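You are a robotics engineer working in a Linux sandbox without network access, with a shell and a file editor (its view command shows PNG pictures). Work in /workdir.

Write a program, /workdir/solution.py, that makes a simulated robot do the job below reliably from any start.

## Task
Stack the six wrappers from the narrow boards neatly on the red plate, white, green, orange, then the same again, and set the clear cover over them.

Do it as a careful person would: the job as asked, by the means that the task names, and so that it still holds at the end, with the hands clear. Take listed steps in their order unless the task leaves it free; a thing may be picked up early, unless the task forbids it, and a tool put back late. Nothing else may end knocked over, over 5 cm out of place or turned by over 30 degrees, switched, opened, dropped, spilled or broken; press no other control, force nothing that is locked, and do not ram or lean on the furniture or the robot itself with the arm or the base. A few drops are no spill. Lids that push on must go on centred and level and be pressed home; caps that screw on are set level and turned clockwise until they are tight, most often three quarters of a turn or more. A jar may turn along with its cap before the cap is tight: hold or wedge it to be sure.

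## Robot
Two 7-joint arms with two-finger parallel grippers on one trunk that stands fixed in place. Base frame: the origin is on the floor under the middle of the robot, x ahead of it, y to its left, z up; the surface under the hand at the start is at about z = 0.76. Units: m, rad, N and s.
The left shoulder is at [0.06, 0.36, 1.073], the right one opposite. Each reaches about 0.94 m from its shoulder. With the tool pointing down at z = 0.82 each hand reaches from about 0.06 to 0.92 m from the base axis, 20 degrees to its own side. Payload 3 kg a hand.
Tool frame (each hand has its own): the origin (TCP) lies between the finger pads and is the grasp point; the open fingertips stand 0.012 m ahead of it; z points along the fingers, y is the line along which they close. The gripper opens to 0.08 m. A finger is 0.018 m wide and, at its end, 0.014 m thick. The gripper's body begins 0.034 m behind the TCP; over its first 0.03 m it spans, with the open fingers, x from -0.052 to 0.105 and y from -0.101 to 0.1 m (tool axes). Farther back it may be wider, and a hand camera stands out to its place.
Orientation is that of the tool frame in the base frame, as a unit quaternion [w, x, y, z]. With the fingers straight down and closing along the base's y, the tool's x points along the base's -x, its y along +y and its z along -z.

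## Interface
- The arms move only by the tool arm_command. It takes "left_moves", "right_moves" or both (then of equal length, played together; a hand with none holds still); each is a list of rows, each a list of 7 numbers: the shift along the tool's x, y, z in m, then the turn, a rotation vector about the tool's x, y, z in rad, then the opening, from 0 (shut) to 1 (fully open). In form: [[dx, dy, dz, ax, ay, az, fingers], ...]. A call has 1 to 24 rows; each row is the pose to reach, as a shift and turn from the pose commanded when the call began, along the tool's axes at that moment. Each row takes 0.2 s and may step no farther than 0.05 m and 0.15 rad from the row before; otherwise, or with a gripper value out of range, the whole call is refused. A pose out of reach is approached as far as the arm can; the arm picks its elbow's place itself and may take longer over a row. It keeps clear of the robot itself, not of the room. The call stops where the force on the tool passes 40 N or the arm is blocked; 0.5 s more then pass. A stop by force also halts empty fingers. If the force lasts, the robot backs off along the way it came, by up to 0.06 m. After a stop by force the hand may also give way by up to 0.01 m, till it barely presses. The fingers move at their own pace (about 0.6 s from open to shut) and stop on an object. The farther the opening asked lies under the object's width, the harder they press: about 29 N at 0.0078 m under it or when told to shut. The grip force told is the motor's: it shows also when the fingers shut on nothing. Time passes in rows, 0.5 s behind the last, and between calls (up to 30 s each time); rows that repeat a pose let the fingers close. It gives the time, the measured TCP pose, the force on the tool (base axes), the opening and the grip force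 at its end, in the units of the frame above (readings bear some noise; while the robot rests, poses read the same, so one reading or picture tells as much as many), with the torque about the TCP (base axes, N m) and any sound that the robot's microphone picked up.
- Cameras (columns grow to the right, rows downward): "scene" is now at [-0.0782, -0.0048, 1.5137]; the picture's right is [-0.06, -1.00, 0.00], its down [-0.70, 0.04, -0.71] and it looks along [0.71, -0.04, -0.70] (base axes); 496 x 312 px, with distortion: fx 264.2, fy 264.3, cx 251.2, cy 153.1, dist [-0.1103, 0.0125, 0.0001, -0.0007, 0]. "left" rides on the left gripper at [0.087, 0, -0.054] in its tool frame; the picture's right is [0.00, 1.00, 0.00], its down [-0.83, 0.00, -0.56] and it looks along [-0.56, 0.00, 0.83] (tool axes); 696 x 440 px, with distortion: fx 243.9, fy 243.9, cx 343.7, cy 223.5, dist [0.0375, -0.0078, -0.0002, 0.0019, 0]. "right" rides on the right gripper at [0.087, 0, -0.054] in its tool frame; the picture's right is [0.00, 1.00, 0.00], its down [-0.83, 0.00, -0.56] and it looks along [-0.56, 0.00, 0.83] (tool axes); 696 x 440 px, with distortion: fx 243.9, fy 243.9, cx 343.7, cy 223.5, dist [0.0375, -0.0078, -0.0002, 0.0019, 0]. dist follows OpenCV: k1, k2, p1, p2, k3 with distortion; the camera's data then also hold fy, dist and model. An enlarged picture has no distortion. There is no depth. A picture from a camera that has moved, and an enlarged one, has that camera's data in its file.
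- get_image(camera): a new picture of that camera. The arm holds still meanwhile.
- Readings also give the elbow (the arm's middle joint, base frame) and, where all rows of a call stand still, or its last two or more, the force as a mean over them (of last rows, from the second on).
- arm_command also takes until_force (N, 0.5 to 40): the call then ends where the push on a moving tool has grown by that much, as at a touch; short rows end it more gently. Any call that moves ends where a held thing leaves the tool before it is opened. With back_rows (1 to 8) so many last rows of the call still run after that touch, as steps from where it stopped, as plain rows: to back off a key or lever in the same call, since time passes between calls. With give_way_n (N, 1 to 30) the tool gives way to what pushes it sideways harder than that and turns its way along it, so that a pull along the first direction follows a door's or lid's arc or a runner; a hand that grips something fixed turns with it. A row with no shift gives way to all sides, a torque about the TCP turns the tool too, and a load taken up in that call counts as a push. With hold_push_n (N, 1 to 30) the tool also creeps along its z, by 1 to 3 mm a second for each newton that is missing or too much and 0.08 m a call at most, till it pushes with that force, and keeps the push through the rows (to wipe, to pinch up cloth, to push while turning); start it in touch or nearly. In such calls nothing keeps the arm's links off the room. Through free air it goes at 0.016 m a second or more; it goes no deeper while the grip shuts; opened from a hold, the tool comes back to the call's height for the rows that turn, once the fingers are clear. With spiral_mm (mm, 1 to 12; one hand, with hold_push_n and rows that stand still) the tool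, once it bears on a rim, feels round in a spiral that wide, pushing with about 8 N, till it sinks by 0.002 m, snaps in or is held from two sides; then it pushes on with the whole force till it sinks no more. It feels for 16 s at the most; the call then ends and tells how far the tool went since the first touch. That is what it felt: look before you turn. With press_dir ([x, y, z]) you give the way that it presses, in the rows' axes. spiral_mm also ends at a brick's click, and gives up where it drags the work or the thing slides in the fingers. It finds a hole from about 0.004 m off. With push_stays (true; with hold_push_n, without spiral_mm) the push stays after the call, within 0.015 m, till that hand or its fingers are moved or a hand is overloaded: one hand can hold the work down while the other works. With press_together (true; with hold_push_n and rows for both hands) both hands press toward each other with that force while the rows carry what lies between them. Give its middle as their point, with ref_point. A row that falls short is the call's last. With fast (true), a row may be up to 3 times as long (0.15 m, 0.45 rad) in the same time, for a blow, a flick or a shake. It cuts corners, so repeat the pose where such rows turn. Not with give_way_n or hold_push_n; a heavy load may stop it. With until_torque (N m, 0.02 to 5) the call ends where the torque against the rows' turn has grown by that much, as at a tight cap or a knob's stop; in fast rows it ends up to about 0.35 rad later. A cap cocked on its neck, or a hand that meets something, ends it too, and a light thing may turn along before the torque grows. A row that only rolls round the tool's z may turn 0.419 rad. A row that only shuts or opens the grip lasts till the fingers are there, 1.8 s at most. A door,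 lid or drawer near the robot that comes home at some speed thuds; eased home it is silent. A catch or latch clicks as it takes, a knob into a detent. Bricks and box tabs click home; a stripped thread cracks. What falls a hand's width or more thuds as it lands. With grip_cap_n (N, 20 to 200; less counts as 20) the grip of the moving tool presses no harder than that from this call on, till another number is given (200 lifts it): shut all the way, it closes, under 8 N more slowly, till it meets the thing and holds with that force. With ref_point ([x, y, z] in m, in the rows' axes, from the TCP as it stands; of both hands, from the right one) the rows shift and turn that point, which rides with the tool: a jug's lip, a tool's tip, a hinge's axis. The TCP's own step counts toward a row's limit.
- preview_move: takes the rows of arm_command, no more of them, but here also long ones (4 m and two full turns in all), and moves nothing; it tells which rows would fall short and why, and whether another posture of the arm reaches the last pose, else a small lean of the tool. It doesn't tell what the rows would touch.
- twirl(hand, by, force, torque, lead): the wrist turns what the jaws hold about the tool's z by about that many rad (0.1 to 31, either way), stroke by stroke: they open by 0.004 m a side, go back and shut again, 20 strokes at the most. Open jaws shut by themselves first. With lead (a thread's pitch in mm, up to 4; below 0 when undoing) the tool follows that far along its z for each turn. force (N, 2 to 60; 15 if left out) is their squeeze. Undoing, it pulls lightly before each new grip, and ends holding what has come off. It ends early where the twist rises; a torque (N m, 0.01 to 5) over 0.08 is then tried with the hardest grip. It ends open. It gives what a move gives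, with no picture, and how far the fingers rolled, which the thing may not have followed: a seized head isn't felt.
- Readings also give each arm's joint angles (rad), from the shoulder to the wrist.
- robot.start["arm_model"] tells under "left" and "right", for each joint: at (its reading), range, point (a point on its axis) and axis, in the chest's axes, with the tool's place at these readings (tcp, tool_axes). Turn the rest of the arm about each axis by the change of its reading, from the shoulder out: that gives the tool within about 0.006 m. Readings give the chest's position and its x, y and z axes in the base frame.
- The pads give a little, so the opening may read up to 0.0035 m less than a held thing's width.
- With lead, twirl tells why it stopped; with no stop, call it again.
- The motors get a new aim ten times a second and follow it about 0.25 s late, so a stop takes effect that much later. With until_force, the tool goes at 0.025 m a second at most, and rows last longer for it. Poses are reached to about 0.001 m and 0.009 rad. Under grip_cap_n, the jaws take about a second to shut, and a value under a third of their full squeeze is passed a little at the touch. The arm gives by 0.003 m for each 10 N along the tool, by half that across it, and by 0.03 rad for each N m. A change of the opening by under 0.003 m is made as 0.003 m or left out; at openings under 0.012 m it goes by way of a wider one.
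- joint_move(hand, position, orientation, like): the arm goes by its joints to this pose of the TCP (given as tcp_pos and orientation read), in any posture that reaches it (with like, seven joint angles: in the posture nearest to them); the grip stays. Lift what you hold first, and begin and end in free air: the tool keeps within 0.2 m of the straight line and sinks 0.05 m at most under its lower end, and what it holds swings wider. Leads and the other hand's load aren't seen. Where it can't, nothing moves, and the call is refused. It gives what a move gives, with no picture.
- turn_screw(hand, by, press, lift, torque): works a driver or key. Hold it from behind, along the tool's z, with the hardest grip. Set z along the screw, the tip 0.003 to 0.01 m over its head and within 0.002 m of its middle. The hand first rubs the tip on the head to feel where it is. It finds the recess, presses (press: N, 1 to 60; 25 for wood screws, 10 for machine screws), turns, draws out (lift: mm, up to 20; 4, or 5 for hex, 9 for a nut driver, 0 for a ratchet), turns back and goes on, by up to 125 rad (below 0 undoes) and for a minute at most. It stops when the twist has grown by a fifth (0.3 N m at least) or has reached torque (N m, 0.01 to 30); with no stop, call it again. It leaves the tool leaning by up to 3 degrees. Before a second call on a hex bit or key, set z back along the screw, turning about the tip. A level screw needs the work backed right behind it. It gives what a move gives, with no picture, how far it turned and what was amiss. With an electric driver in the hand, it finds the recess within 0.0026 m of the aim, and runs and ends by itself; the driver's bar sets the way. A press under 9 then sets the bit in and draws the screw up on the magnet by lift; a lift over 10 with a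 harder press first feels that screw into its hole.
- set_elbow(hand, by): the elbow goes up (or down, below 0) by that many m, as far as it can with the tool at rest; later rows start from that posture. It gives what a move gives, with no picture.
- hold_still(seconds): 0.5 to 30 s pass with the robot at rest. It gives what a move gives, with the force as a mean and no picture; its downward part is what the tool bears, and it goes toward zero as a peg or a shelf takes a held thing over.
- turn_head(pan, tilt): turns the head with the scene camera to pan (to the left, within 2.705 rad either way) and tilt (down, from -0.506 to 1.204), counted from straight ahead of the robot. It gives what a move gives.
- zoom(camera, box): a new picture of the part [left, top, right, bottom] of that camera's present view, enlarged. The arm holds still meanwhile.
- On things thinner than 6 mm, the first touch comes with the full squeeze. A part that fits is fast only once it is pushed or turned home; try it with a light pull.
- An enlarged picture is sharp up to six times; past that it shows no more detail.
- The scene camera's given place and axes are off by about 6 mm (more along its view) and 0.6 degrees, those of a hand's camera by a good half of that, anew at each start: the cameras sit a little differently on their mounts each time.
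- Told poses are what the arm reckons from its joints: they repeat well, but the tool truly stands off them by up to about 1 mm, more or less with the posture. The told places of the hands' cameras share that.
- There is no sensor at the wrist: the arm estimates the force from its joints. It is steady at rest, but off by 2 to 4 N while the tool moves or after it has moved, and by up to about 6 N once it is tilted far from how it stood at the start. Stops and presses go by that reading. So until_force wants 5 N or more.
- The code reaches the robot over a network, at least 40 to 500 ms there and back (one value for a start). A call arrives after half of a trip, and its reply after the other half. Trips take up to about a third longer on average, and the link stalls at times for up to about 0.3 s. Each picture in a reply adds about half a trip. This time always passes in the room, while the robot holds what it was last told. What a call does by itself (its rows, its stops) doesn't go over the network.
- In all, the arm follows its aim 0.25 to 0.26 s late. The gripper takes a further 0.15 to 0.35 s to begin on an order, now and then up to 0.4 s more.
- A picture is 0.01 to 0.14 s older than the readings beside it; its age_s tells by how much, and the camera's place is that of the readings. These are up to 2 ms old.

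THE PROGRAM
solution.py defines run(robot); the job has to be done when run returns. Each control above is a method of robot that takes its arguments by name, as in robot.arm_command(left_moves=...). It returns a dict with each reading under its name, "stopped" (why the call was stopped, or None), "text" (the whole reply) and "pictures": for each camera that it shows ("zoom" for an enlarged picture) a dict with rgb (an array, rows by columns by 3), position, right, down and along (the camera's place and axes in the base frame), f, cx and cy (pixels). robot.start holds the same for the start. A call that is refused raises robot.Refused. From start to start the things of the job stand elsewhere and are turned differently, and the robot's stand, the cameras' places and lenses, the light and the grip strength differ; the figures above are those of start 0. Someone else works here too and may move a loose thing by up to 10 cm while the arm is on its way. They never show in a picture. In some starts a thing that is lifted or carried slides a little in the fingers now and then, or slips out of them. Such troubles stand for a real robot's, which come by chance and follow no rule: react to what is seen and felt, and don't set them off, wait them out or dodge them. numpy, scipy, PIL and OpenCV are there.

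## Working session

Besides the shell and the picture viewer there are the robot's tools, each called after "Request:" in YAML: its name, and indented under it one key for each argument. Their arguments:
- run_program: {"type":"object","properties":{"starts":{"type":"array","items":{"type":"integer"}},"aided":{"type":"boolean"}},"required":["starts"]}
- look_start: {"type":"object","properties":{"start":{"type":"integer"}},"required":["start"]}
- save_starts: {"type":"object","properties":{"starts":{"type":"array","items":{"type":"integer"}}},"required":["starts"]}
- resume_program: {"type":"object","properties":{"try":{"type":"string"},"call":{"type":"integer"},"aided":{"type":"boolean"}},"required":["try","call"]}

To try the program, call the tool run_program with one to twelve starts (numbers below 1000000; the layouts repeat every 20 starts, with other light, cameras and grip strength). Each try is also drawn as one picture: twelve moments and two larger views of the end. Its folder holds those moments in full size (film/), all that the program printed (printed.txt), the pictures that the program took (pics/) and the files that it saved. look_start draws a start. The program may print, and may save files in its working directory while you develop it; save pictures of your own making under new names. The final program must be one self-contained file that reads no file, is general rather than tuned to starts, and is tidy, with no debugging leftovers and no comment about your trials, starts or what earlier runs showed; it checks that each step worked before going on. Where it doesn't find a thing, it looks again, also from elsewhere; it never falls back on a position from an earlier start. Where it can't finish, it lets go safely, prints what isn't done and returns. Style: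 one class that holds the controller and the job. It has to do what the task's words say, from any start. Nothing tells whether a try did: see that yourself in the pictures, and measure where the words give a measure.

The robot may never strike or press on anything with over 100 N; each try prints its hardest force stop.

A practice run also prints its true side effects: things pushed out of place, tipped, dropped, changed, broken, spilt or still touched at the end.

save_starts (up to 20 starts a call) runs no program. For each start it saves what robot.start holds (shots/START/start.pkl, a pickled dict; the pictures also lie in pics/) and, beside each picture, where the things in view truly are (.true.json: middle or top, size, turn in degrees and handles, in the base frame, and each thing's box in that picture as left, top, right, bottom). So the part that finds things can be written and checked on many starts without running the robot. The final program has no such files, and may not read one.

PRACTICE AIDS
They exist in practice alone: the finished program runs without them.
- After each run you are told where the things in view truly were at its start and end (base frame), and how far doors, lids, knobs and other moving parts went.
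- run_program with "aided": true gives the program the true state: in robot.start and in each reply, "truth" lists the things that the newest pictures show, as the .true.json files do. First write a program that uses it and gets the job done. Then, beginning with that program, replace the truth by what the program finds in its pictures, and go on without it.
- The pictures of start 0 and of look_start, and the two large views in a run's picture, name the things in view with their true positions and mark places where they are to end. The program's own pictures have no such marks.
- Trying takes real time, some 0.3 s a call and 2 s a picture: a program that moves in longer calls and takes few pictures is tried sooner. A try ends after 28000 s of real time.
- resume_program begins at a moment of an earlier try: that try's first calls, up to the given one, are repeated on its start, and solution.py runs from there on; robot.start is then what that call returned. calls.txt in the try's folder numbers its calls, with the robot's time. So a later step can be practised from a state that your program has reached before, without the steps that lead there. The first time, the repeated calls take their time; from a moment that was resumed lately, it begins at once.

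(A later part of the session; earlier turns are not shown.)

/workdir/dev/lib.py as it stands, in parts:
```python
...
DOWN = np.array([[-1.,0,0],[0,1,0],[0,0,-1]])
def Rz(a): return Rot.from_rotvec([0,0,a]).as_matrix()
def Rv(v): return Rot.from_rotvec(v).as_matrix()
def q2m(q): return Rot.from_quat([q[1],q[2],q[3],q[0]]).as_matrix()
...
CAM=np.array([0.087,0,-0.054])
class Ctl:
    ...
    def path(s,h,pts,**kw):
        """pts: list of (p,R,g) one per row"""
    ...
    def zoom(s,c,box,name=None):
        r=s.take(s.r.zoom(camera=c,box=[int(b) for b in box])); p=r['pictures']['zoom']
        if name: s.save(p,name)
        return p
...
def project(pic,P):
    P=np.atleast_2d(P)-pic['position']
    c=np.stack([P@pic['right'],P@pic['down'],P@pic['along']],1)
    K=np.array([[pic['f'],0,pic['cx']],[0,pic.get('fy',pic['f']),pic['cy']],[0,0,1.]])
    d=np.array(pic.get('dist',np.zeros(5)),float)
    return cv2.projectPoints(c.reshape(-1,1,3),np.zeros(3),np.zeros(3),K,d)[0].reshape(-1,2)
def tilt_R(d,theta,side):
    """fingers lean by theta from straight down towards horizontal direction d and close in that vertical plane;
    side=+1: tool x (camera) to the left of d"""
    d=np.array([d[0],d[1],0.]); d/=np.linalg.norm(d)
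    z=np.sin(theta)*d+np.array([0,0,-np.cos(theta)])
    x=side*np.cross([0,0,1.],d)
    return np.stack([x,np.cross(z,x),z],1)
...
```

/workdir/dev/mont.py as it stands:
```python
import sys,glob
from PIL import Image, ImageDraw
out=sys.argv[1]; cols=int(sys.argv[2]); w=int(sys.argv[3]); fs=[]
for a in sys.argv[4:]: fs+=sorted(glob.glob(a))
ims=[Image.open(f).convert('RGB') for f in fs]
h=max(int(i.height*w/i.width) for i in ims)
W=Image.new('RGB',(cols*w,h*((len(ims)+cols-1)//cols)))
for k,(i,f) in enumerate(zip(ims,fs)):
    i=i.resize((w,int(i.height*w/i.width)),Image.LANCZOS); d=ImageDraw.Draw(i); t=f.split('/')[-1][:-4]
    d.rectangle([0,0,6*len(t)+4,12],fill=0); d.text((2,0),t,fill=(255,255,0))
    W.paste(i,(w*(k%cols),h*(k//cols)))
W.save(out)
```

View /tmp/m.png

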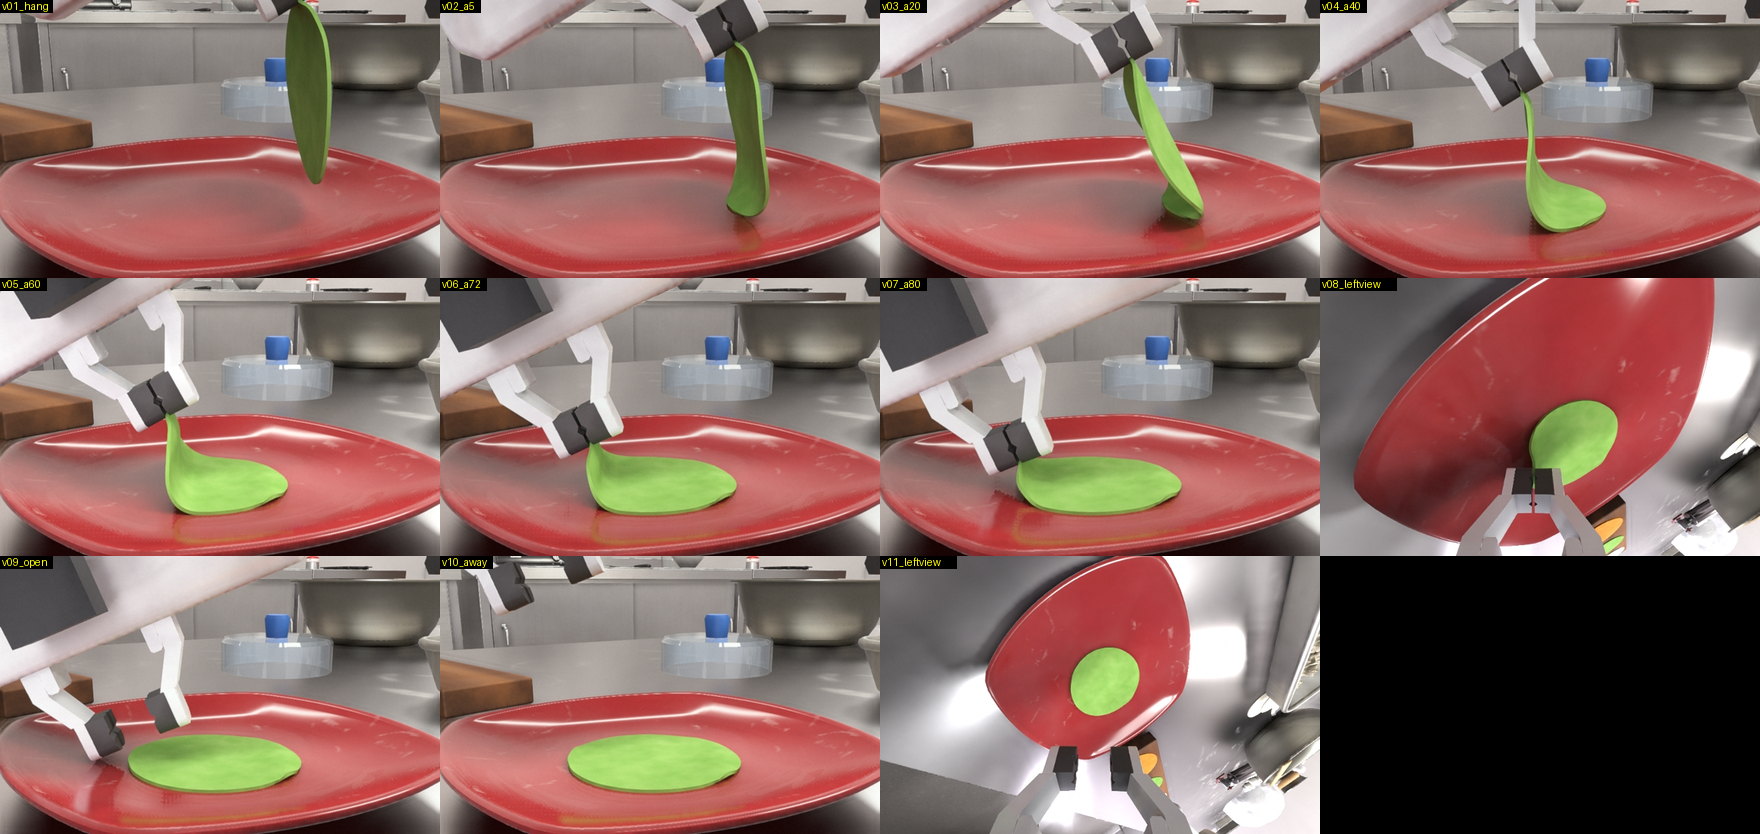

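```bash
cd /workdir; grep -n "^\[" runs/003_start0/printed.txt; cat > dev/layouts.py <<'EOF'
import json,pickle,numpy as np
def layout(s):
    T={}
    for c in ['scene','left','right']:
        for t in json.load(open(f'/workdir/shots/{s}/pics/000_{c}.true.json'))['things']:
            T[(t['name'],tuple(t['centre']))]=t
    W=[(k[0].split()[0],np.array(k[1])) for k in T if 'wrapper' in k[0]]
    W.sort(key=lambda w:-w[1][1])
    out=[]
    for g in (W[:3],W[3:]):
        u=g[2][1]-g[0][1]; u[2]=0; u/=np.linalg.norm(u); d=np.array([-u[1],u[0],0])
        out+=[(n,p,d) for n,p in g]
    get=lambda n:[np.array(k[1]) for k in T if k[0]==n][0]
    return out,get('red plate'),get('clear cover')
EOF
cat > dev/reach.py <<'EOF'
import sys; sys.path.insert(0,'/workdir/dev')
from lib import *; from layouts import *
SH={'left':np.array([0.06,0.36,1.073]),'right':np.array([0.06,-0.36,1.073])}
def stretch(h,p,R):
    f=p-0.207*R[:,2]-SH[h]; ax=f@R[:,2]; rad=np.linalg.norm(f-ax*R[:,2])
    return np.hypot(ax,rad-0.088)
for s in range(20):
    W,P,C=layout(s); line=f'{s:2d} '
    for h in SH:
        line+=h[0]+' pick '+' '.join('%.2f'%stretch(h,p-0.035*d+0.012*Z,tilt_R(d,0.56,1)) for n,p,d in W)
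        d=P-SH[h]; d[2]=0; d/=np.linalg.norm(d)
        line+=' lay %.2f %.2f'%(stretch(h,P+0.04*d+0.12*Z,tilt_R(d,0.56,1)),stretch(h,P-0.04*d+0.02*Z,tilt_R(d,0.35,1)))
        dc=C-SH[h]; dc[2]=0; dc/=np.linalg.norm(dc)
        line+=' cov %.2f %.2f | '%(stretch(h,C+0.02*Z,tilt_R(dc,0.8,1)),stretch(h,P+0.04*Z,tilt_R(d,0.8,1)))
    print(line)
EOF
python3 dev/reach.py
```

```text
2:[0.255, 0.188, 0.274, 2.351, -1.292, 0.496, 0.365]
 0 l pick 0.29 0.35 0.42 0.68 0.76 0.84 lay 0.61 0.57 cov 0.64 0.57 | r pick 0.64 0.57 0.52 0.37 0.35 0.35 lay 0.49 0.46 cov 0.75 0.46 | 
 1 l pick 0.30 0.34 0.40 0.76 0.83 0.91 lay 0.57 0.53 cov 0.58 0.54 | r pick 0.58 0.49 0.41 0.39 0.38 0.39 lay 0.34 0.31 cov 0.66 0.32 | 
 2 l pick 0.35 0.43 0.52 0.88 0.98 1.08 lay 0.71 0.67 cov 0.60 0.67 | r pick 0.45 0.38 0.33 0.31 0.37 0.45 lay 0.42 0.39 cov 0.52 0.40 | 
 3 l pick 0.43 0.41 0.42 0.78 0.85 0.93 lay 0.62 0.58 cov 0.63 0.58 | r pick 0.78 0.68 0.58 0.47 0.46 0.47 lay 0.52 0.48 cov 0.78 0.49 | 
 4 l pick 0.26 0.31 0.38 0.73 0.83 0.93 lay 0.57 0.53 cov 0.51 0.53 | r pick 0.55 0.46 0.38 0.26 0.27 0.32 lay 0.34 0.31 cov 0.56 0.32 | 
 5 l pick 0.35 0.38 0.43 0.78 0.86 0.94 lay 0.61 0.57 cov 0.66 0.57 | r pick 0.64 0.55 0.47 0.45 0.44 0.45 lay 0.44 0.40 cov 0.77 0.41 | 
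 6 l pick 0.42 0.45 0.49 0.82 0.90 0.98 lay 0.67 0.63 cov 0.69 0.63 | r pick 0.65 0.56 0.49 0.44 0.43 0.45 lay 0.48 0.44 cov 0.76 0.45 | 
 7 l pick 0.33 0.36 0.41 0.74 0.83 0.92 lay 0.59 0.55 cov 0.58 0.55 | r pick 0.63 0.53 0.45 0.35 0.36 0.38 lay 0.40 0.37 cov 0.68 0.38 | 
 8 l pick 0.41 0.48 0.56 0.79 0.87 0.95 lay 0.69 0.65 cov 0.67 0.65 | r pick 0.66 0.62 0.60 0.43 0.43 0.45 lay 0.55 0.51 cov 0.83 0.51 | 
 9 l pick 0.46 0.43 0.42 0.80 0.90 1.00 lay 0.63 0.60 cov 0.67 0.60 | r pick 0.80 0.69 0.59 0.34 0.39 0.46 lay 0.46 0.42 cov 0.75 0.43 | 
10 l pick 0.27 0.29 0.33 0.70 0.78 0.87 lay 0.53 0.49 cov 0.48 0.49 | r pick 0.62 0.52 0.42 0.29 0.28 0.29 lay 0.34 0.31 cov 0.57 0.33 | 
11 l pick 0.31 0.40 0.49 0.85 0.96 1.06 lay 0.68 0.64 cov 0.56 0.63 | r pick 0.45 0.38 0.33 0.33 0.38 0.45 lay 0.36 0.33 cov 0.53 0.35 | 
12 l pick 0.37 0.40 0.44 0.79 0.88 0.97 lay 0.65 0.61 cov 0.67 0.61 | r pick 0.63 0.54 0.45 0.40 0.42 0.45 lay 0.44 0.41 cov 0.77 0.41 | 
13 l pick 0.41 0.45 0.51 0.92 1.02 1.12 lay 0.74 0.70 cov 0.69 0.70 | r pick 0.57 0.49 0.42 0.43 0.48 0.55 lay 0.45 0.41 cov 0.70 0.42 | 
14 l pick 0.23 0.28 0.35 0.72 0.82 0.92 lay 0.53 0.49 cov 0.47 0.50 | r pick 0.58 0.49 0.41 0.24 0.26 0.31 lay 0.32 0.29 cov 0.66 0.31 | 
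15 l pick 0.34 0.37 0.42 0.81 0.90 0.99 lay 0.65 0.61 cov 0.58 0.61 | r pick 0.63 0.55 0.47 0.42 0.44 0.47 lay 0.45 0.41 cov 0.61 0.42 | 
16 l pick 0.26 0.33 0.41 0.79 0.89 1.00 lay 0.59 0.55 cov 0.58 0.55 | r pick 0.56 0.49 0.43 0.35 0.39 0.46 lay 0.42 0.39 cov 0.66 0.40 | 
17 l pick 0.38 0.40 0.45 0.86 0.97 1.07 lay 0.66 0.62 cov 0.60 0.62 | r pick 0.61 0.52 0.43 0.33 0.40 0.49 lay 0.40 0.37 cov 0.58 0.38 | 
18 l pick 0.36 0.39 0.43 0.69 0.75 0.82 lay 0.59 0.55 cov 0.54 0.55 | r pick 0.68 0.60 0.52 0.41 0.37 0.35 lay 0.48 0.45 cov 0.68 0.45 | 
19 l pick 0.38 0.39 0.43 0.84 0.91 0.99 lay 0.75 0.71 cov 0.55 0.71 | r pick 0.67 0.58 0.49 0.46 0.46 0.47 lay 0.56 0.53 cov 0.72 0.53 | 
```

```bash
cd /workdir; cat > dev/lib2.py <<'EOF'
import numpy as np, cv2, pickle
from scipy.spatial.transform import Rotation as Rot
from lib import project, q2m, m2q, Rz, Rv, DOWN, CAM, Z
SH={'left':np.array([0.06,0.36,1.073]),'right':np.array([0.06,-0.36,1.073])}
SIDE={'left':1,'right':-1}
def unit(a): return np.array([np.cos(a),np.sin(a),0.])
def yaw_of(v): return np.arctan2(v[1],v[0])
def axes(q): return Rv([q[5],-q[4],0])@Rz(q[3])@DOWN
def stretch(h,q):
    R=axes(q); f=q[:3]-0.207*R[:,2]-SH[h]; ax=f@R[:,2]; rad=np.linalg.norm(f-ax*R[:,2])
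    return np.hypot(ax,rad-0.088)
def tip_pose(h,tip,a,th,w,w_geom=None):
    q=np.r_[0,0,0,a-SIDE[h]*np.pi/2,th*np.cos(a),th*np.sin(a),w]
    R=axes(q); up=R[:,1]*np.sign(R[2,1])
    q[:3]=tip+up*(w if w_geom is None else w_geom)/2-R[:,2]*0.012
    return q
def shift(q,v,w=None):
    q=q.copy(); q[:3]+=v
    if w is not None: q[6]=w
    return q
class C2:
    def __init__(s,robot):
        s.r=robot; s.last=robot.start; s.truth=robot.start.get('truth'); s.n=0; s.q={}
        for h in SH: s.q[h]=s.meas(h)
    def meas(s,h):
        R=q2m(s.last[h+'_orientation']); z=R[:,2]; n=np.hypot(z[0],z[1])
        lean=z[:2]/max(n,1e-9)*np.arctan2(n,-z[2]); M=Rv([-lean[1],lean[0],0])@R@DOWN.T
        yaw=np.arctan2(M[1,0],M[0,0]); mid=s.q[h][3] if h in s.q else -SIDE[h]*1.2
        yaw=mid+(yaw-mid+np.pi)%(2*np.pi)-np.pi
        w=s.q[h][6] if h in s.q else (s.last[h+'_finger_gap'] if s.last[h+'_finger_force']<5 else 0)
        return np.r_[s.last[h+'_tcp_pos'],yaw,lean,min(w,0.08)]
    def take(s,r):
        if 'left_tcp_pos' in r: s.last=r
        if r.get('truth'): s.truth=r['truth']
        return r
    def rows(s,h,Q):
        q0=s.q[h]; R0=axes(q0)
        return [[*map(float,R0.T@(q[:3]-q0[:3])),*map(float,Rot.from_matrix(R0.T@axes(q)).as_rotvec()),float(np.clip(q[6]/0.08,0,1))] for q in Q]
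    def play(s,h,Q,**kw):
        for i in range(0,len(Q),24):
            part=Q[i:i+24]
            r=s.take(s.r.arm_command(**{h+'_moves':s.rows(h,part)},**kw))
            s.q[h]=part[-1].copy()
            m=s.meas(h); e=np.linalg.norm(m[:3]-s.q[h][:3]); ea=np.linalg.norm(m[3:6]-s.q[h][3:6])
            if r['stopped'] or e>0.003 or ea>0.02:
                print('!!',h,r['stopped'],'err',m-s.q[h],s.last[h+'_joint angles'],[l for l in r['text'].split('\n') if ':' not in l or len(l)>90]); s.q[h]=m
                if r['stopped']: return r
            for l in r['text'].split('\n'):
                if 'leant' in l or 'sound' in l or 'heard' in l: print('!!',l)
        return r
    def line(s,a,b,step=0.04,turn=0.12,ease=False):
        n=max(np.linalg.norm(b[:3]-a[:3])/step,(abs(b[3]-a[3])+np.linalg.norm(b[4:6]-a[4:6]))/turn)
        n=max(1,int(np.ceil(n*(1.5 if ease else 1)))); t=np.arange(1,n+1)/n
        if ease: t=t*t*(3-2*t)
        return [a+(b-a)*k for k in t]
    def go(s,h,*way,step=0.04,turn=0.12,ease=False,**kw):
        Q=[]; a=s.q[h]
        for b in way: Q+=s.line(a,b,step,turn,ease); a=b
        return s.play(h,Q,**kw)
    def img(s,c,name=None):
        r=s.take(s.r.get_image(camera=c)); p=r['pictures'][c]
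        if name:
            s.n+=1; cv2.imwrite(f'v{s.n:02d}_{name}.png',p['rgb'][:,:,::-1].copy())
            pickle.dump(dict(pic={k:v for k,v in p.items() if k!='rgb'},truth=r.get('truth'),read={k:v for k,v in r.items() if k not in('pictures','truth','text')}),open(f'v{s.n:02d}_{name}.pkl','wb'))
        return p
    def things(s,name): return [t for t in s.truth if t['name']==name]
    def near(s,name,p): 
        T=s.things(name); return min(T,key=lambda t:np.linalg.norm(np.array(t['centre'])-p)) if T else None
EOF
cat > solution.py <<'EOF'
import sys; sys.path.insert(0,'/workdir/dev')
from lib2 import *
rad=np.radians
def run(robot):
    c=C2(robot)
    W=[(t['name'],np.array(t['centre'])) for t in c.truth if 'wrapper' in t['name']]
    W.sort(key=lambda w:-w[1][1]); assert len(W)==6
    todo=[]
    for g in (W[:3],W[3:]):
        a=yaw_of(g[2][1]-g[0][1])+np.pi/2
        todo+=[(n,p,a) for n,p in g]
    P=np.array(c.things('red plate')[0]['centre']); P[2]=0.768
    C=np.array(c.things('clear cover')[0]['centre'])
    park={h:np.array([0.42,SIDE[h]*0.45,1.05,-SIDE[h]*np.pi/2,0.3,0,0.03]) for h in SH}
    for h in SH: c.go(h,park[h])
    for k,col in enumerate(['white','green','orange']*2):
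        i=[j for j,t in enumerate(todo) if t[0].startswith(col)][0]
        name,p,a=todo.pop(i); d=unit(a); th=rad(32); w=0.03
        def cost(h):
            b=yaw_of(P-SH[h])
            return max(stretch(h,tip_pose(h,p-0.035*d,a,th,w)),stretch(h,tip_pose(h,P+0.04*unit(b)+0.11*Z,b,th,0)))
        h=min(SH,key=cost); o='left' if h=='right' else 'right'
        if np.linalg.norm(c.q[o][:3]-park[o][:3])>0.01: c.go(o,park[o])
        def at(along,z,ww=w): return tip_pose(h,np.r_[(p+(along-0.04)*d)[:2],z],a,th,ww,w)
        c.go(h,at(-0.006,0.87)); c.img(h,f'{k}_hover'); p0=p; p=np.array(c.near(name,p)['centre'])
        if np.linalg.norm(p-p0)>0.003: print('MOVED',name,p0,p)
        c.go(h,at(-0.006,0.78)); 
        print(k,name,h,'err',(c.meas(h)-c.q[h])[:6],c.last[h+'_joint angles'])
        c.go(h,at(-0.006,0.7705),at(0.006,0.7705),at(0.007,0.7785),step=0.004)
        c.img(h,f'{k}_under'); t=c.near(name,p); print('  pushed %.1f'%(1000*(np.array(t['centre'])-p)@d),t['top_z'])
        c.play(h,[at(0.007-0.004*f,0.7785,w*(1-f)) for f in(0.25,0.5,0.75,1,1,1,1)])
        q=c.q[h]; gap=c.last[h+'_finger_gap']
        c.go(h,shift(q,0.006*d+0.025*Z),shift(q,0.02*d+0.06*Z),shift(q,0.025*d+0.10*Z),step=0.015)
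        c.img(h,f'{k}_lifted'); t=c.near(name,c.q[h][:3]); tip=c.meas(h)[:3]+0.012*axes(c.q[h])[:,2]; r=np.array(t['centre'])-tip
        print('  gap',gap,c.last[h+'_finger_gap'],'hang: along %.1f side %.1f down %.1f'%(1000*r@d,1000*r@np.cross(Z,d),-1000*r[2]))
        L=-r[2]+0.039
        b=yaw_of(P-SH[h]); e=unit(b); top=0.768+0.002*k
        def lay(back,z,t,ww=0): return tip_pose(h,np.r_[(P+(0.04-back)*e)[:2],top+z],b,rad(t),ww,0)
        c.go(h,lay(0,0.115,32),ease=True); c.img(h,f'{k}_over'); P0=P; P=np.array(c.things('red plate')[0]['centre']); P[2]=0.768
        if np.linalg.norm(P-P0)>0.003: print('MOVED plate',P0,P)
        c.go(h,lay(0,L+0.004,32),step=0.015)
        way=[lay(0.012,L-0.001,32),lay(0.024,L-0.007,32),lay(0.036,L-0.016,31),lay(0.046,L-0.027,29),lay(0.055,L-0.039,27),lay(L-0.012,0.023,24),lay(L-0.004,0.012,21)]
        c.go(h,*way,step=0.008)
        c.img(h,f'{k}_held'); t=c.near(name,P+0.02*Z); r=np.array(t['centre'])-P; print('  held along %.1f side %.1f'%(1000*r@e,1000*r@np.cross(Z,e)),c.last[h+'_joint angles'])
        q=c.q[h]; c.play(h,[shift(q,0,0.02)]*3+[shift(q,-0.004*e+0.003*Z,0.02),shift(q,-0.005*e+0.02*Z,0.02),shift(q,0.05*Z,0.02),shift(q,0.09*Z,0.03)])
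        c.img(h,f'{k}_laid')
        for t in sorted([t for t in c.truth if 'wrapper' in t['name'] and np.linalg.norm(np.array(t['centre'])-P)<0.1],key=lambda t:t['centre'][2]):
            r=np.array(t['centre'])-P; print('    ',t['name'][:5],'along %.1f side %.1f z %.3f top %.3f open %.2f'%(1000*r@e,1000*r@np.cross(Z,e),t['centre'][2],t['top_z'],t['lies_open']))
    c.go(h,park[h])
EOF
```

```text
(no output)
```

Request:
run_program:
  starts: [0]
  aided: true

```text
start 0: the program ran to its end; ended at 152 s after 95 calls; force stops 0; side effects: none; picture: runs/005_start0/film.png
truly, at the start (base frame, m): white wrapper middle [0.553, 0.208, 0.78], its own corners [[0.588, 0.189, 0.781], [0.572, 0.243, 0.781], [0.518, 0.227, 0.78], [0.533, 0.173, 0.78]], 100% lying open; white wrapper middle [0.578, -0.499, 0.78], its own corners [[0.603, -0.532, 0.781], [0.609, -0.475, 0.781], [0.554, -0.468, 0.78], [0.546, -0.523, 0.78]], 100% lying open; green wrapper middle [0.582, 0.108, 0.78], its own corners [[0.618, 0.088, 0.781], [0.601, 0.142, 0.781], [0.546, 0.127, 0.78], [0.563, 0.073, 0.78]], 100% lying open; green wrapper middle [0.592, -0.395, 0.78], its own corners [[0.616, -0.426, 0.781], [0.624, -0.371, 0.781], [0.568, -0.364, 0.78], [0.559, -0.42, 0.78]], 100% lying open; orange wrapper middle [0.523, 0.309, 0.78], its own corners [[0.558, 0.29, 0.781], [0.543, 0.345, 0.781], [0.489, 0.328, 0.78], [0.504, 0.274, 0.78]], 100% lying open; orange wrapper middle [0.606, -0.291, 0.78], its own corners [[0.63, -0.323, 0.781], [0.637, -0.267, 0.781], [0.581, -0.258, 0.78], [0.574, -0.315, 0.78]], 100% lying open; clear cover middle [0.855, 0.136, 0.788], turned -107.0 degrees; red plate middle [0.642, -0.111, 0.77], turned 179.0 degrees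; narrow board middle [0.565, 0.212, 0.77], turned -74.0 degrees; narrow board middle [0.605, -0.397, 0.77], turned -98.0 degrees
truly, at the end (base frame, m): white wrapper middle [0.644, -0.11, 0.769], its own corners [[0.681, -0.124, 0.769], [0.658, -0.073, 0.769], [0.607, -0.096, 0.769], [0.629, -0.148, 0.769]], 100% lying open; white wrapper middle [0.639, -0.113, 0.773], its own corners [[0.676, -0.13, 0.773], [0.655, -0.077, 0.773], [0.603, -0.097, 0.773], [0.622, -0.15, 0.773]], 100% lying open; green wrapper middle [0.64, -0.113, 0.77], its own corners [[0.677, -0.128, 0.77], [0.654, -0.077, 0.77], [0.602, -0.098, 0.77], [0.625, -0.15, 0.77]], 100% lying open; green wrapper middle [0.635, -0.116, 0.774], its own corners [[0.672, -0.129, 0.774], [0.649, -0.078, 0.774], [0.599, -0.102, 0.774], [0.621, -0.154, 0.774]], 100% lying open; orange wrapper middle [0.642, -0.112, 0.771], its own corners [[0.644, -0.152, 0.771], [0.682, -0.11, 0.772], [0.639, -0.073, 0.771], [0.601, -0.115, 0.771]], 100% lying open; orange wrapper middle [0.636, -0.114, 0.776], its own corners [[0.673, -0.13, 0.776], [0.651, -0.078, 0.776], [0.599, -0.099, 0.776], [0.621, -0.151, 0.776]], 100% lying open; clear cover middle [0.855, 0.136, 0.788], turned -107.0 degrees; red plate middle [0.642, -0.111, 0.77], turned 179.0 degrees; narrow board middle [0.605, -0.397, 0.77], turned -98.0 degrees; narrow board middle [0.565, 0.212, 0.77], turned -74.0 degrees
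truly, parts that move: second roller swivel turns from 0 (shut) to 360 (open) degrees: 0 at the start, 0 to 0 on the way, 0 at the end
707, 0.164, 1.876, -1.485, 0.298, 0.194]
  pushed 2.9 0.785
  gap 0.002 0.002 hang: along 3.7 side -1.0 down 29.3
  held along -0.4 side -0.9 [-0.014, 0.639, 0.295, 2.107, -1.103, 0.112, -0.703]
     white along 2.2 side 0.1 z 0.769 top 0.769 open 1.00
     green along -2.6 side -1.1 z 0.770 top 0.771 open 1.00
2 orange wrapper left err [ 0.0004 -0.0004 -0.0001  0.0024  0.0027  0.0019] [-0.764, 0.414, 0.805, 2.576, -2.21, 0.504, 0.784]
  pushed 4.1 0.783
  gap 0.002 0.002 hang: along 4.6 side -1.2 down 30.5
  held along 1.3 side -1.6 [-0.07, 1.093, 0.85, 1.651, -1.347, 0.604, -0.801]
     white along 0.9 side 2.0 z 0.769 top 0.769 open 1.00
     green along -0.3 side -2.8 z 0.770 top 0.770 open 1.00
     orang along 0.6 side -0.8 z 0.772 top 0.772 open 1.00
3 white wrapper right err [ 0.0002 -0.0009  0.0008  0.0028 -0.0028 -0.0004] [0.576, 0.552, -0.703, 2.354, 2.295, 0.332, -3.637]
  pushed 5.1 0.783
  gap 0.002 0.002 hang: along 5.3 side -1.6 down 31.1
  held along -1.7 side -1.4 [1.19, 0.766, -0.691, 2.075, 1.426, 0.346, -2.59]
     white along 2.2 side 0.1 z 0.769 top 0.769 open 1.00
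     green along -2.6 side -1.1 z 0.770 top 0.770 open 1.00
     orang along -0.4 side -0.9 z 0.771 top 0.772 open 1.00
     white along -3.5 side -0.7 z 0.773 top 0.773 open 1.00
4 green wrapper right err [ 0.0005 -0.0001 -0.0006  0.0026  0.0063  0.0018] [1.133, 0.777, -0.956, 2.381, 2.313, 0.398, -3.215]
  pushed 3.0 0.785
  gap 0.002 0.002 hang: along 3.9 side 0.1 down 28.2
  held along -4.9 side -1.2 [1.187, 0.764, -0.686, 2.07, 1.41, 0.339, -2.573]
     white along 2.2 side 0.1 z 0.769 top 0.769 open 1.00
     green along -2.6 side -1.1 z 0.770 top 0.770 open 1.00
     orang along -0.4 side -0.9 z 0.771 top 0.772 open 1.00
     white along -3.5 side -0.7 z 0.773 top 0.773 open 1.00
     green along -8.4 side -1.8 z 0.774 top 0.776 open 1.00
5 orange wrapper right err [ 0.001  -0.0006 -0.0007  0.0042  0.0031 -0.0004] [1.319, 0.841, -0.909, 2.29, 2.225, 0.262, -2.899]
  pushed 2.0 0.786
  gap 0.002 0.002 hang: along 2.8 side -1.0 down 28.3
  held along -3.5 side -0.7 [1.159, 0.742, -0.656, 2.075, 1.384, 0.318, -2.573]
     white along 2.2 side 0.1 z 0.769 top 0.769 open 1.00
     green along -2.6 side -1.1 z 0.770 top 0.770 open 1.00
     orang along -0.4 side -0.9 z 0.771 top 0.772 open 1.00
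     white along -3.5 side -0.7 z 0.773 top 0.773 open 1.00
     green along -8.4 side -1.8 z 0.774 top 0.776 open 1.00
     orang along -6.7 side -0.4 z 0.776 top 0.778 open 1.00
```

```bash
cd /workdir; head -12 runs/005_start0/printed.txt; python3 dev/mont.py /tmp/m.png 3 560 'runs/005_start0/v*_3_*png' 'runs/005_start0/v*_4_[hl][ea]*png' 'runs/005_start0/v*_5_laid*png'
```

```text
0 white wrapper right err [ 0.0002 -0.0002 -0.     -0.005   0.0005 -0.0005] [0.74, 0.813, 0.15, 1.686, -1.225, 0.407, 0.065]
  pushed 1.2 0.785
  gap 0.002 0.002 hang: along 4.2 side -0.4 down 28.2
  held along 2.2 side 0.1 [0.049, 0.635, 0.234, 2.11, -1.035, 0.084, -0.742]
     white along 1.3 side 0.5 z 0.769 top 0.769 open 1.00
1 green wrapper right err [ 0.     -0.0003 -0.0004 -0.0021  0.0017 -0.001 ] [0.552, 0.707, 0.164, 1.876, -1.485, 0.298, 0.194]
  pushed 2.9 0.785
  gap 0.002 0.002 hang: along 3.7 side -1.0 down 29.3
  held along -0.4 side -0.9 [-0.014, 0.639, 0.295, 2.107, -1.103, 0.112, -0.703]
     white along 2.2 side 0.1 z 0.769 top 0.769 open 1.00
     green along -2.6 side -1.1 z 0.770 top 0.771 open 1.00
2 orange wrapper left err [ 0.0004 -0.0004 -0.0001  0.0024  0.0027  0.0019] [-0.764, 0.414, 0.805, 2.576, -2.21, 0.504, 0.784]
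```

View /tmp/m.png

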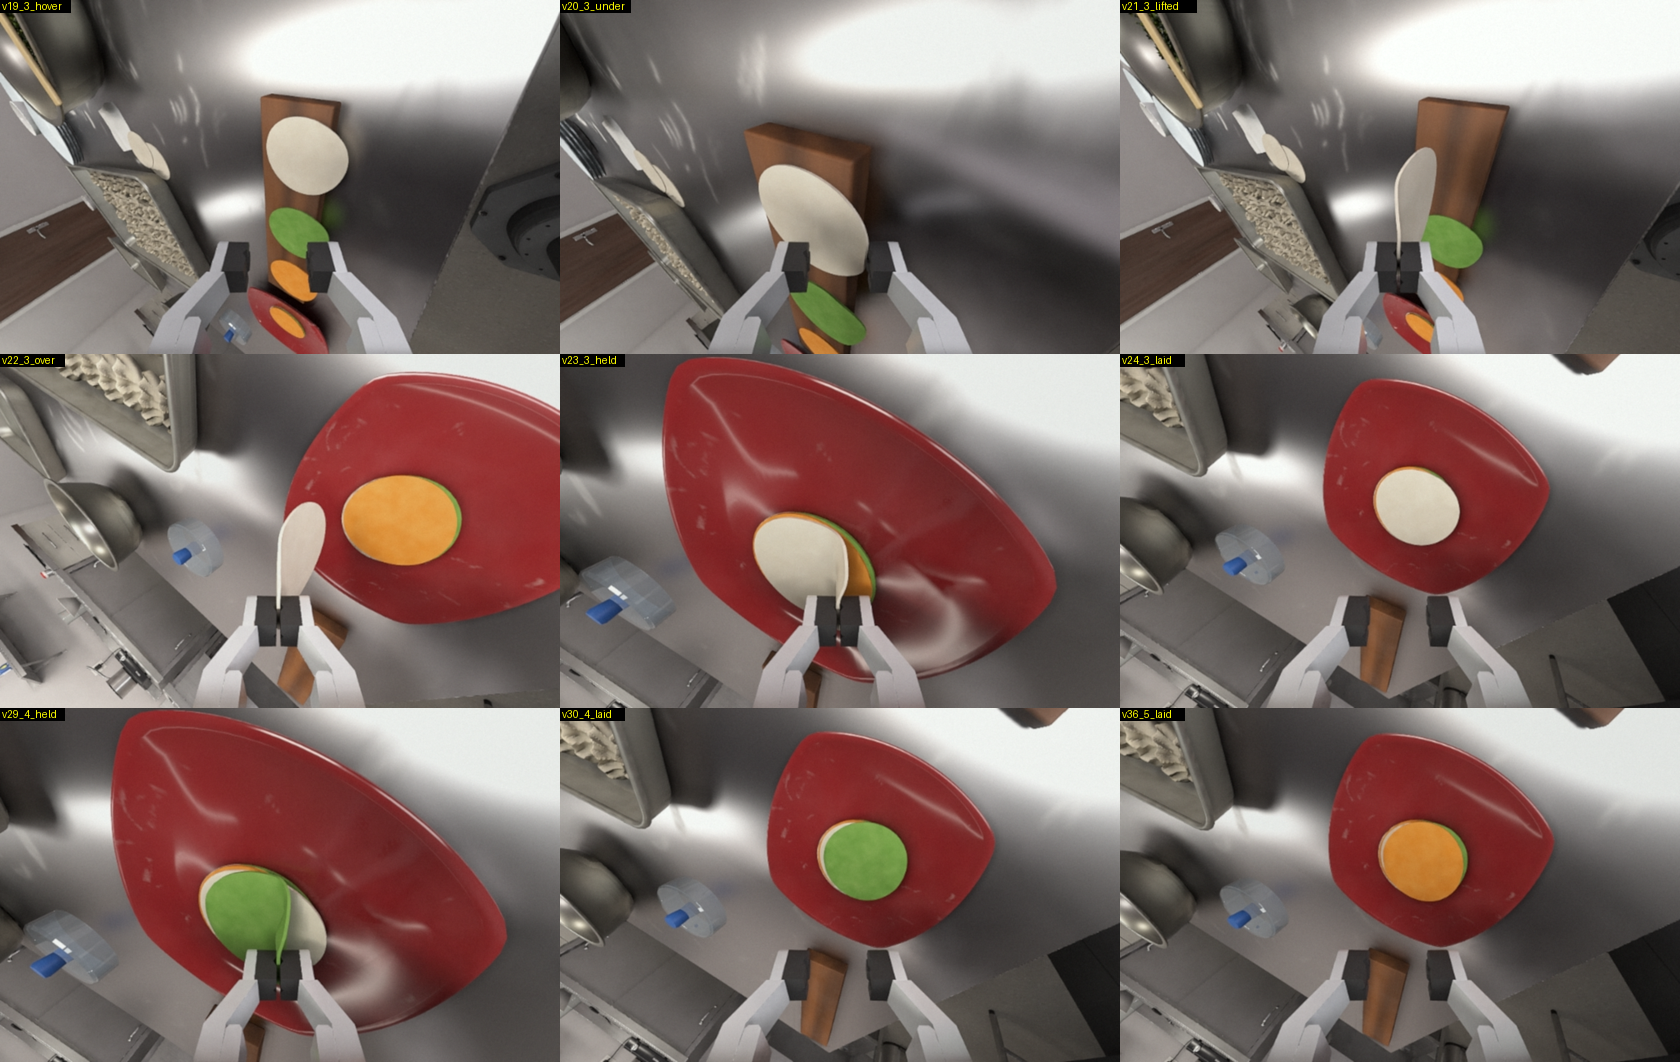

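```bash
cd /workdir; grep -n get_image runs/005_start0/calls.txt | awk '{print $1}' | cut -d: -f2 | tr '\n' ' '; cat >> dev/lib2.py <<'EOF'
def observer(c,h,target,a,dist=0.25,z=0.85,th=0.72):
    """camera (under the tool) looks along yaw a at target"""
    q=np.r_[0,0,0,a,th*np.cos(a),th*np.sin(a),0.08]
    q[:3]=np.array([target[0],target[1],z])-dist*unit(a)-axes(q)@CAM
    c.go(h,shift(q,0.15*Z),q); c.obs=c.img(h)
def snap(c,h,P,name,half=0.08):
    pic=c.obs; u=project(pic,P)[0]; r=half*pic['f']/np.linalg.norm(np.array(P)-pic['position'])
    z=c.take(c.r.zoom(camera=h,box=[int(b) for b in [u[0]-r,u[1]-r*0.63,u[0]+r,u[1]+r*0.63]]))['pictures']['zoom']
    c.n+=1; cv2.imwrite(f'v{c.n:02d}_{name}.png',z['rgb'][::-1,::-1,::-1].copy())
def stack(c,P,e,tag=''):
    s=tag
    for t in sorted([t for t in c.truth if 'wrapper' in t['name'] and np.linalg.norm(np.array(t['centre'])[:2]-P[:2])<0.1],key=lambda t:t['centre'][2]):
        r=np.array(t['centre'])-P; oc=np.array(t['own_corners'])-P; far=np.sort(oc@e)[2:].mean()
        s+=' | %s al %.1f sd %.1f far %.1f top %.3f'%(t['name'][0],1000*r@e,1000*r@np.cross(Z,e),1000*far,t['top_z'])
    print(s)
EOF
cat > solution.py <<'EOF'
import sys; sys.path.insert(0,'/workdir/dev')
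from lib2 import *
rad=np.radians
def run(robot):
    c=C2(robot); h='right'; k=1; L=0.0683
    P=np.array([0.642,-0.111,0.768])
    b=yaw_of(P-SH[h]); e=unit(b); top=0.768+0.0014*k
    c.q[h][3]=b+np.pi/2
    observer(c,'left',P,b-np.pi/2,dist=0.25)
    def lay(back,z,t,ww=0): return tip_pose(h,np.r_[(P+(0.04-back)*e)[:2],top+z],b,rad(t),ww,0)
    V=P+0.035*Z
    way=[(-0.016,L+0.012,32),(-0.006,L+0.001,32),(0.004,L-0.003,32),(0.014,L-0.008,32),(0.024,L-0.016,31),(0.034,L-0.027,29),(0.043,L-0.039,27),(0.050,0.019,24),(0.056,0.011,22),(0.060,0.010,22),(0.064,0.010,22),(0.068,0.010,22),(0.072,0.010,22)]
    for i,w in enumerate(way):
        c.go(h,lay(*w),step=0.008); snap(c,'left',V,f'{i}'); stack(c,P,e,'%.0f %.0f'%(w[0]*1000,w[1]*1000))
    q=c.q[h]; c.play(h,[shift(q,0,0.02)]*3); snap(c,'left',V,'open'); stack(c,P,e,'open')
    c.play(h,[shift(q,-0.004*e+0.003*Z,0.02),shift(q,-0.005*e+0.02*Z,0.02),shift(q,0.05*Z,0.02)]); snap(c,'left',V,'away'); stack(c,P,e,'away')
EOF
```

```text
4 7 10 12 15 17 19 22 25 27 30 32 35 38 41 43 46 48 51 54 57 59 62 64 66 69 72 74 77 79 81 84 87 89 92 94 
```

Request:
resume_program:
  try: "005_start0"
  call: 27
  aided: true

```text
start 0: the program ran to its end; ended at 66 s after 32 calls; force stops 0; side effects: none; picture: runs/006_start0/film.png
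truly, at the start (base frame, m): white wrapper middle [0.553, 0.208, 0.78], its own corners [[0.588, 0.189, 0.781], [0.572, 0.243, 0.781], [0.518, 0.227, 0.78], [0.533, 0.173, 0.78]], 100% lying open; white wrapper middle [0.578, -0.499, 0.78], its own corners [[0.603, -0.532, 0.781], [0.609, -0.475, 0.781], [0.554, -0.468, 0.78], [0.546, -0.523, 0.78]], 100% lying open; green wrapper middle [0.582, 0.108, 0.78], its own corners [[0.618, 0.088, 0.781], [0.601, 0.142, 0.781], [0.546, 0.127, 0.78], [0.563, 0.073, 0.78]], 100% lying open; green wrapper middle [0.592, -0.395, 0.78], its own corners [[0.616, -0.426, 0.781], [0.624, -0.371, 0.781], [0.568, -0.364, 0.78], [0.559, -0.42, 0.78]], 100% lying open; orange wrapper middle [0.523, 0.309, 0.78], its own corners [[0.558, 0.29, 0.781], [0.543, 0.345, 0.781], [0.489, 0.328, 0.78], [0.504, 0.274, 0.78]], 100% lying open; orange wrapper middle [0.606, -0.291, 0.78], its own corners [[0.63, -0.323, 0.781], [0.637, -0.267, 0.781], [0.581, -0.258, 0.78], [0.574, -0.315, 0.78]], 100% lying open; clear cover middle [0.855, 0.136, 0.788], turned -107.0 degrees; red plate middle [0.642, -0.111, 0.77], turned 179.0 degrees; narrow board middle [0.565, 0.212, 0.77], turned -74.0 degrees; narrow board middle [0.605, -0.397, 0.77], turned -98.0 degrees
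truly, at the end (base frame, m): white wrapper middle [0.629, -0.117, 0.769], its own corners [[0.666, -0.132, 0.769], [0.645, -0.08, 0.769], [0.593, -0.102, 0.769], [0.614, -0.155, 0.769]], 100% lying open; white wrapper middle [0.578, -0.499, 0.78], its own corners [[0.603, -0.532, 0.781], [0.609, -0.475, 0.781], [0.554, -0.468, 0.78], [0.546, -0.523, 0.78]], 100% lying open; green wrapper middle [0.636, -0.114, 0.77], its own corners [[0.673, -0.131, 0.77], [0.652, -0.079, 0.77], [0.598, -0.098, 0.77], [0.62, -0.15, 0.77]], 100% lying open; green wrapper middle [0.592, -0.395, 0.78], its own corners [[0.616, -0.426, 0.781], [0.624, -0.371, 0.781], [0.568, -0.364, 0.78], [0.559, -0.42, 0.78]], 100% lying open; orange wrapper middle [0.523, 0.309, 0.78], its own corners [[0.558, 0.29, 0.781], [0.543, 0.345, 0.781], [0.489, 0.328, 0.78], [0.504, 0.274, 0.78]], 100% lying open; orange wrapper middle [0.606, -0.291, 0.78], its own corners [[0.63, -0.323, 0.781], [0.637, -0.267, 0.781], [0.581, -0.258, 0.78], [0.574, -0.315, 0.78]], 100% lying open; clear cover middle [0.855, 0.136, 0.788], turned -107.0 degrees; red plate middle [0.642, -0.111, 0.77], turned 179.0 degrees; narrow board middle [0.565, 0.212, 0.77], turned -74.0 degrees; narrow board middle [0.605, -0.397, 0.77], turned -98.0 degrees; dumpling middle [0.942, -0.073, 0.772]; dumpling middle [0.956, -0.143, 0.774]; dumpling middle [0.978, -0.077, 0.773]; dumpling middle [0.991, -0.147, 0.774]; dumpling middle [1.005, -0.217, 0.773]; dumpling middle [1.015, -0.067, 0.773]
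-16 80 | w al 1.3 sd 0.5 far 29.5 top 0.769 | g al 58.7 sd -0.1 far 60.1 top 0.858
-6 69 | w al 1.3 sd 0.5 far 29.5 top 0.769 | g al 49.8 sd -0.6 far 51.4 top 0.848
4 65 | w al 1.3 sd 0.5 far 29.5 top 0.769 | g al 39.9 sd -0.8 far 42.7 top 0.843
14 60 | w al 1.3 sd 0.5 far 29.5 top 0.769 | g al 32.3 sd -0.8 far 39.3 top 0.839
24 52 | w al 1.3 sd 0.5 far 29.5 top 0.769 | g al 24.7 sd -0.8 far 37.0 top 0.830
34 41 | w al 1.3 sd 0.5 far 29.5 top 0.769 | g al 18.4 sd -0.3 far 37.0 top 0.820
43 29 | w al 1.3 sd 0.5 far 29.5 top 0.769 | g al 13.9 sd -0.5 far 37.0 top 0.808
50 19 | w al 1.3 sd 0.5 far 29.5 top 0.769 | g al 12.1 sd 0.3 far 37.5 top 0.798
56 11 | w al 0.0 sd 0.0 far 28.4 top 0.769 | g al 9.8 sd 0.1 far 36.4 top 0.790
60 10 | w al -2.2 sd -0.1 far 25.5 top 0.769 | g al 6.3 sd -0.5 far 33.0 top 0.789
64 10 | w al -6.7 sd -0.4 far 22.0 top 0.769 | g al 1.8 sd -0.8 far 28.8 top 0.789
68 10 | w al -8.9 sd -0.5 far 18.4 top 0.769 | g al -1.3 sd -0.5 far 25.7 top 0.789
72 10 | w al -14.3 sd -0.4 far 13.9 top 0.769 | g al -5.8 sd -0.8 far 20.7 top 0.789
open | w al -14.3 sd -0.4 far 14.4 top 0.769 | g al -6.7 sd -0.4 far 21.2 top 0.781
away | w al -14.3 sd -0.4 far 14.4 top 0.769 | g al -6.7 sd -0.4 far 21.2 top 0.771
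```

```bash
cd /workdir; python3 dev/mont.py /tmp/m.png 5 360 'runs/006_start0/v*png'
```

```text
(no output)
```

View /tmp/m.png

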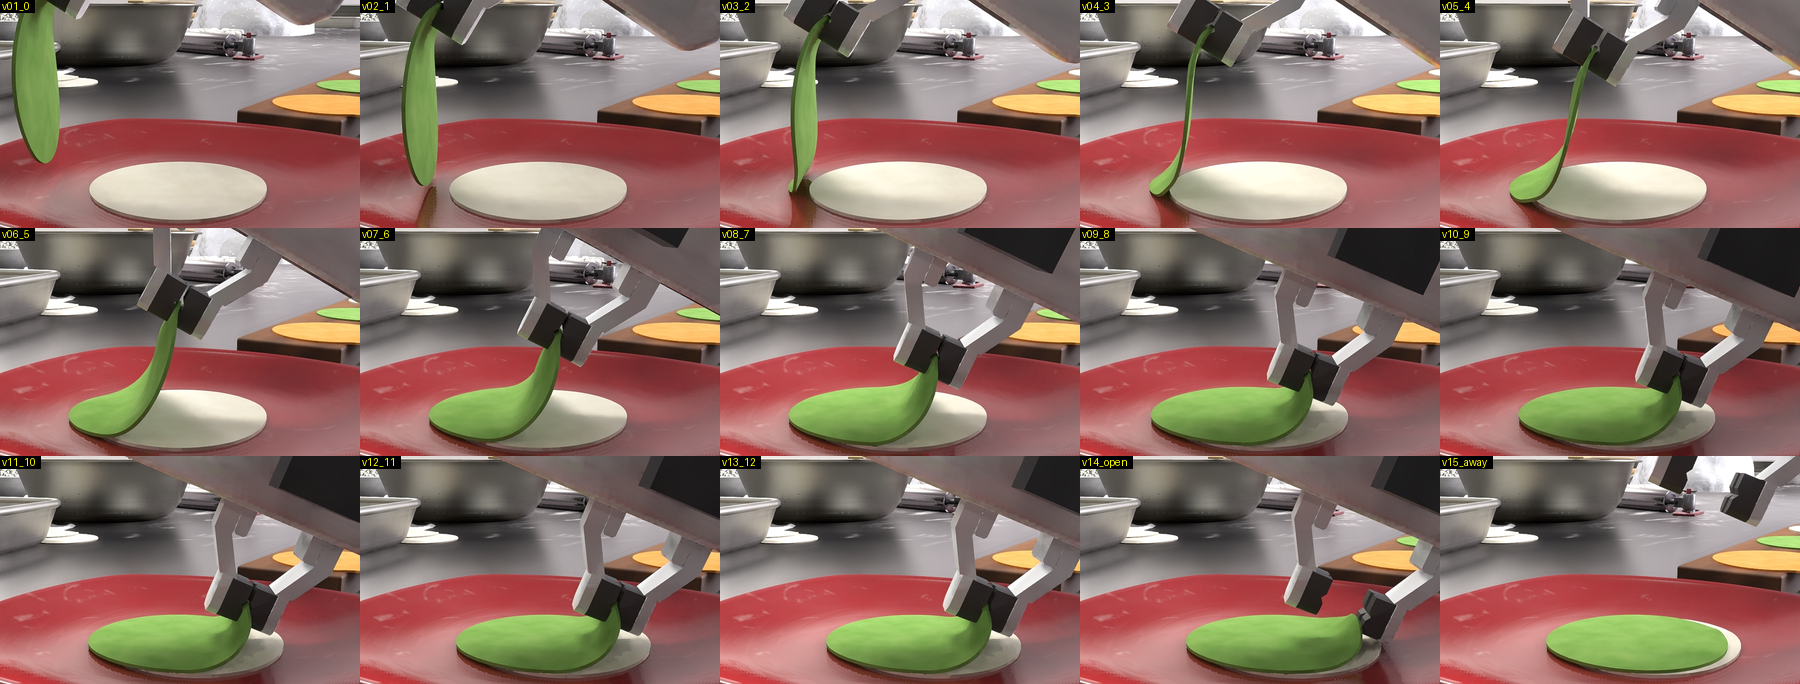

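```bash
cd /workdir; cat > solution.py <<'EOF'
import sys; sys.path.insert(0,'/workdir/dev')
from lib2 import *
rad=np.radians
def run(robot):
    c=C2(robot); h='right'; k=1; L=0.0685
    P=np.array([0.642,-0.111,0.768])
    b=yaw_of(P-SH[h]); e=unit(b); top=0.768+0.0014*k
    c.q[h][3]=b+np.pi/2
    observer(c,'left',P,b-np.pi/2,dist=0.25)
    V=P+0.035*Z
    for off,dl in [(0,0),(-0.003,0),(0.003,0),(0.006,0),(0,0.003),(0,-0.003),(0,0)]:
        def lay(back,z,t,ww=0): return tip_pose(h,np.r_[(P+(0.04+off-back)*e)[:2],top+z+dl*z/L],b,rad(t),ww,0)
        way=[lay(*w) for w in [(-0.003,L+0.008,32),(0.004,L,32),(0.016,L-0.009,32),(0.028,L-0.018,31),(0.038,L-0.028,29),(0.047,L-0.039,27),(0.054,L-0.048,24),(0.060,L-0.057,22)]]
        c.go(h,shift(way[0],0.01*Z),way[0],way[0],way[0],step=0.015); c.img('left'); stack(c,P,e,'   pre')
        c.go(h,*way[1:3],step=0.008); snap(c,'left',V,f'{off}_{dl}_a'); 
        c.go(h,*way[3:],step=0.008); snap(c,'left',V,f'{off}_{dl}_b'); stack(c,P,e,f'off {off} dl {dl}')
        c.go(h,*way[::-1],shift(way[0],0.01*Z),step=0.008)
    c.img('left'); stack(c,P,e,'end')
EOF
```

```text
(no output)
```

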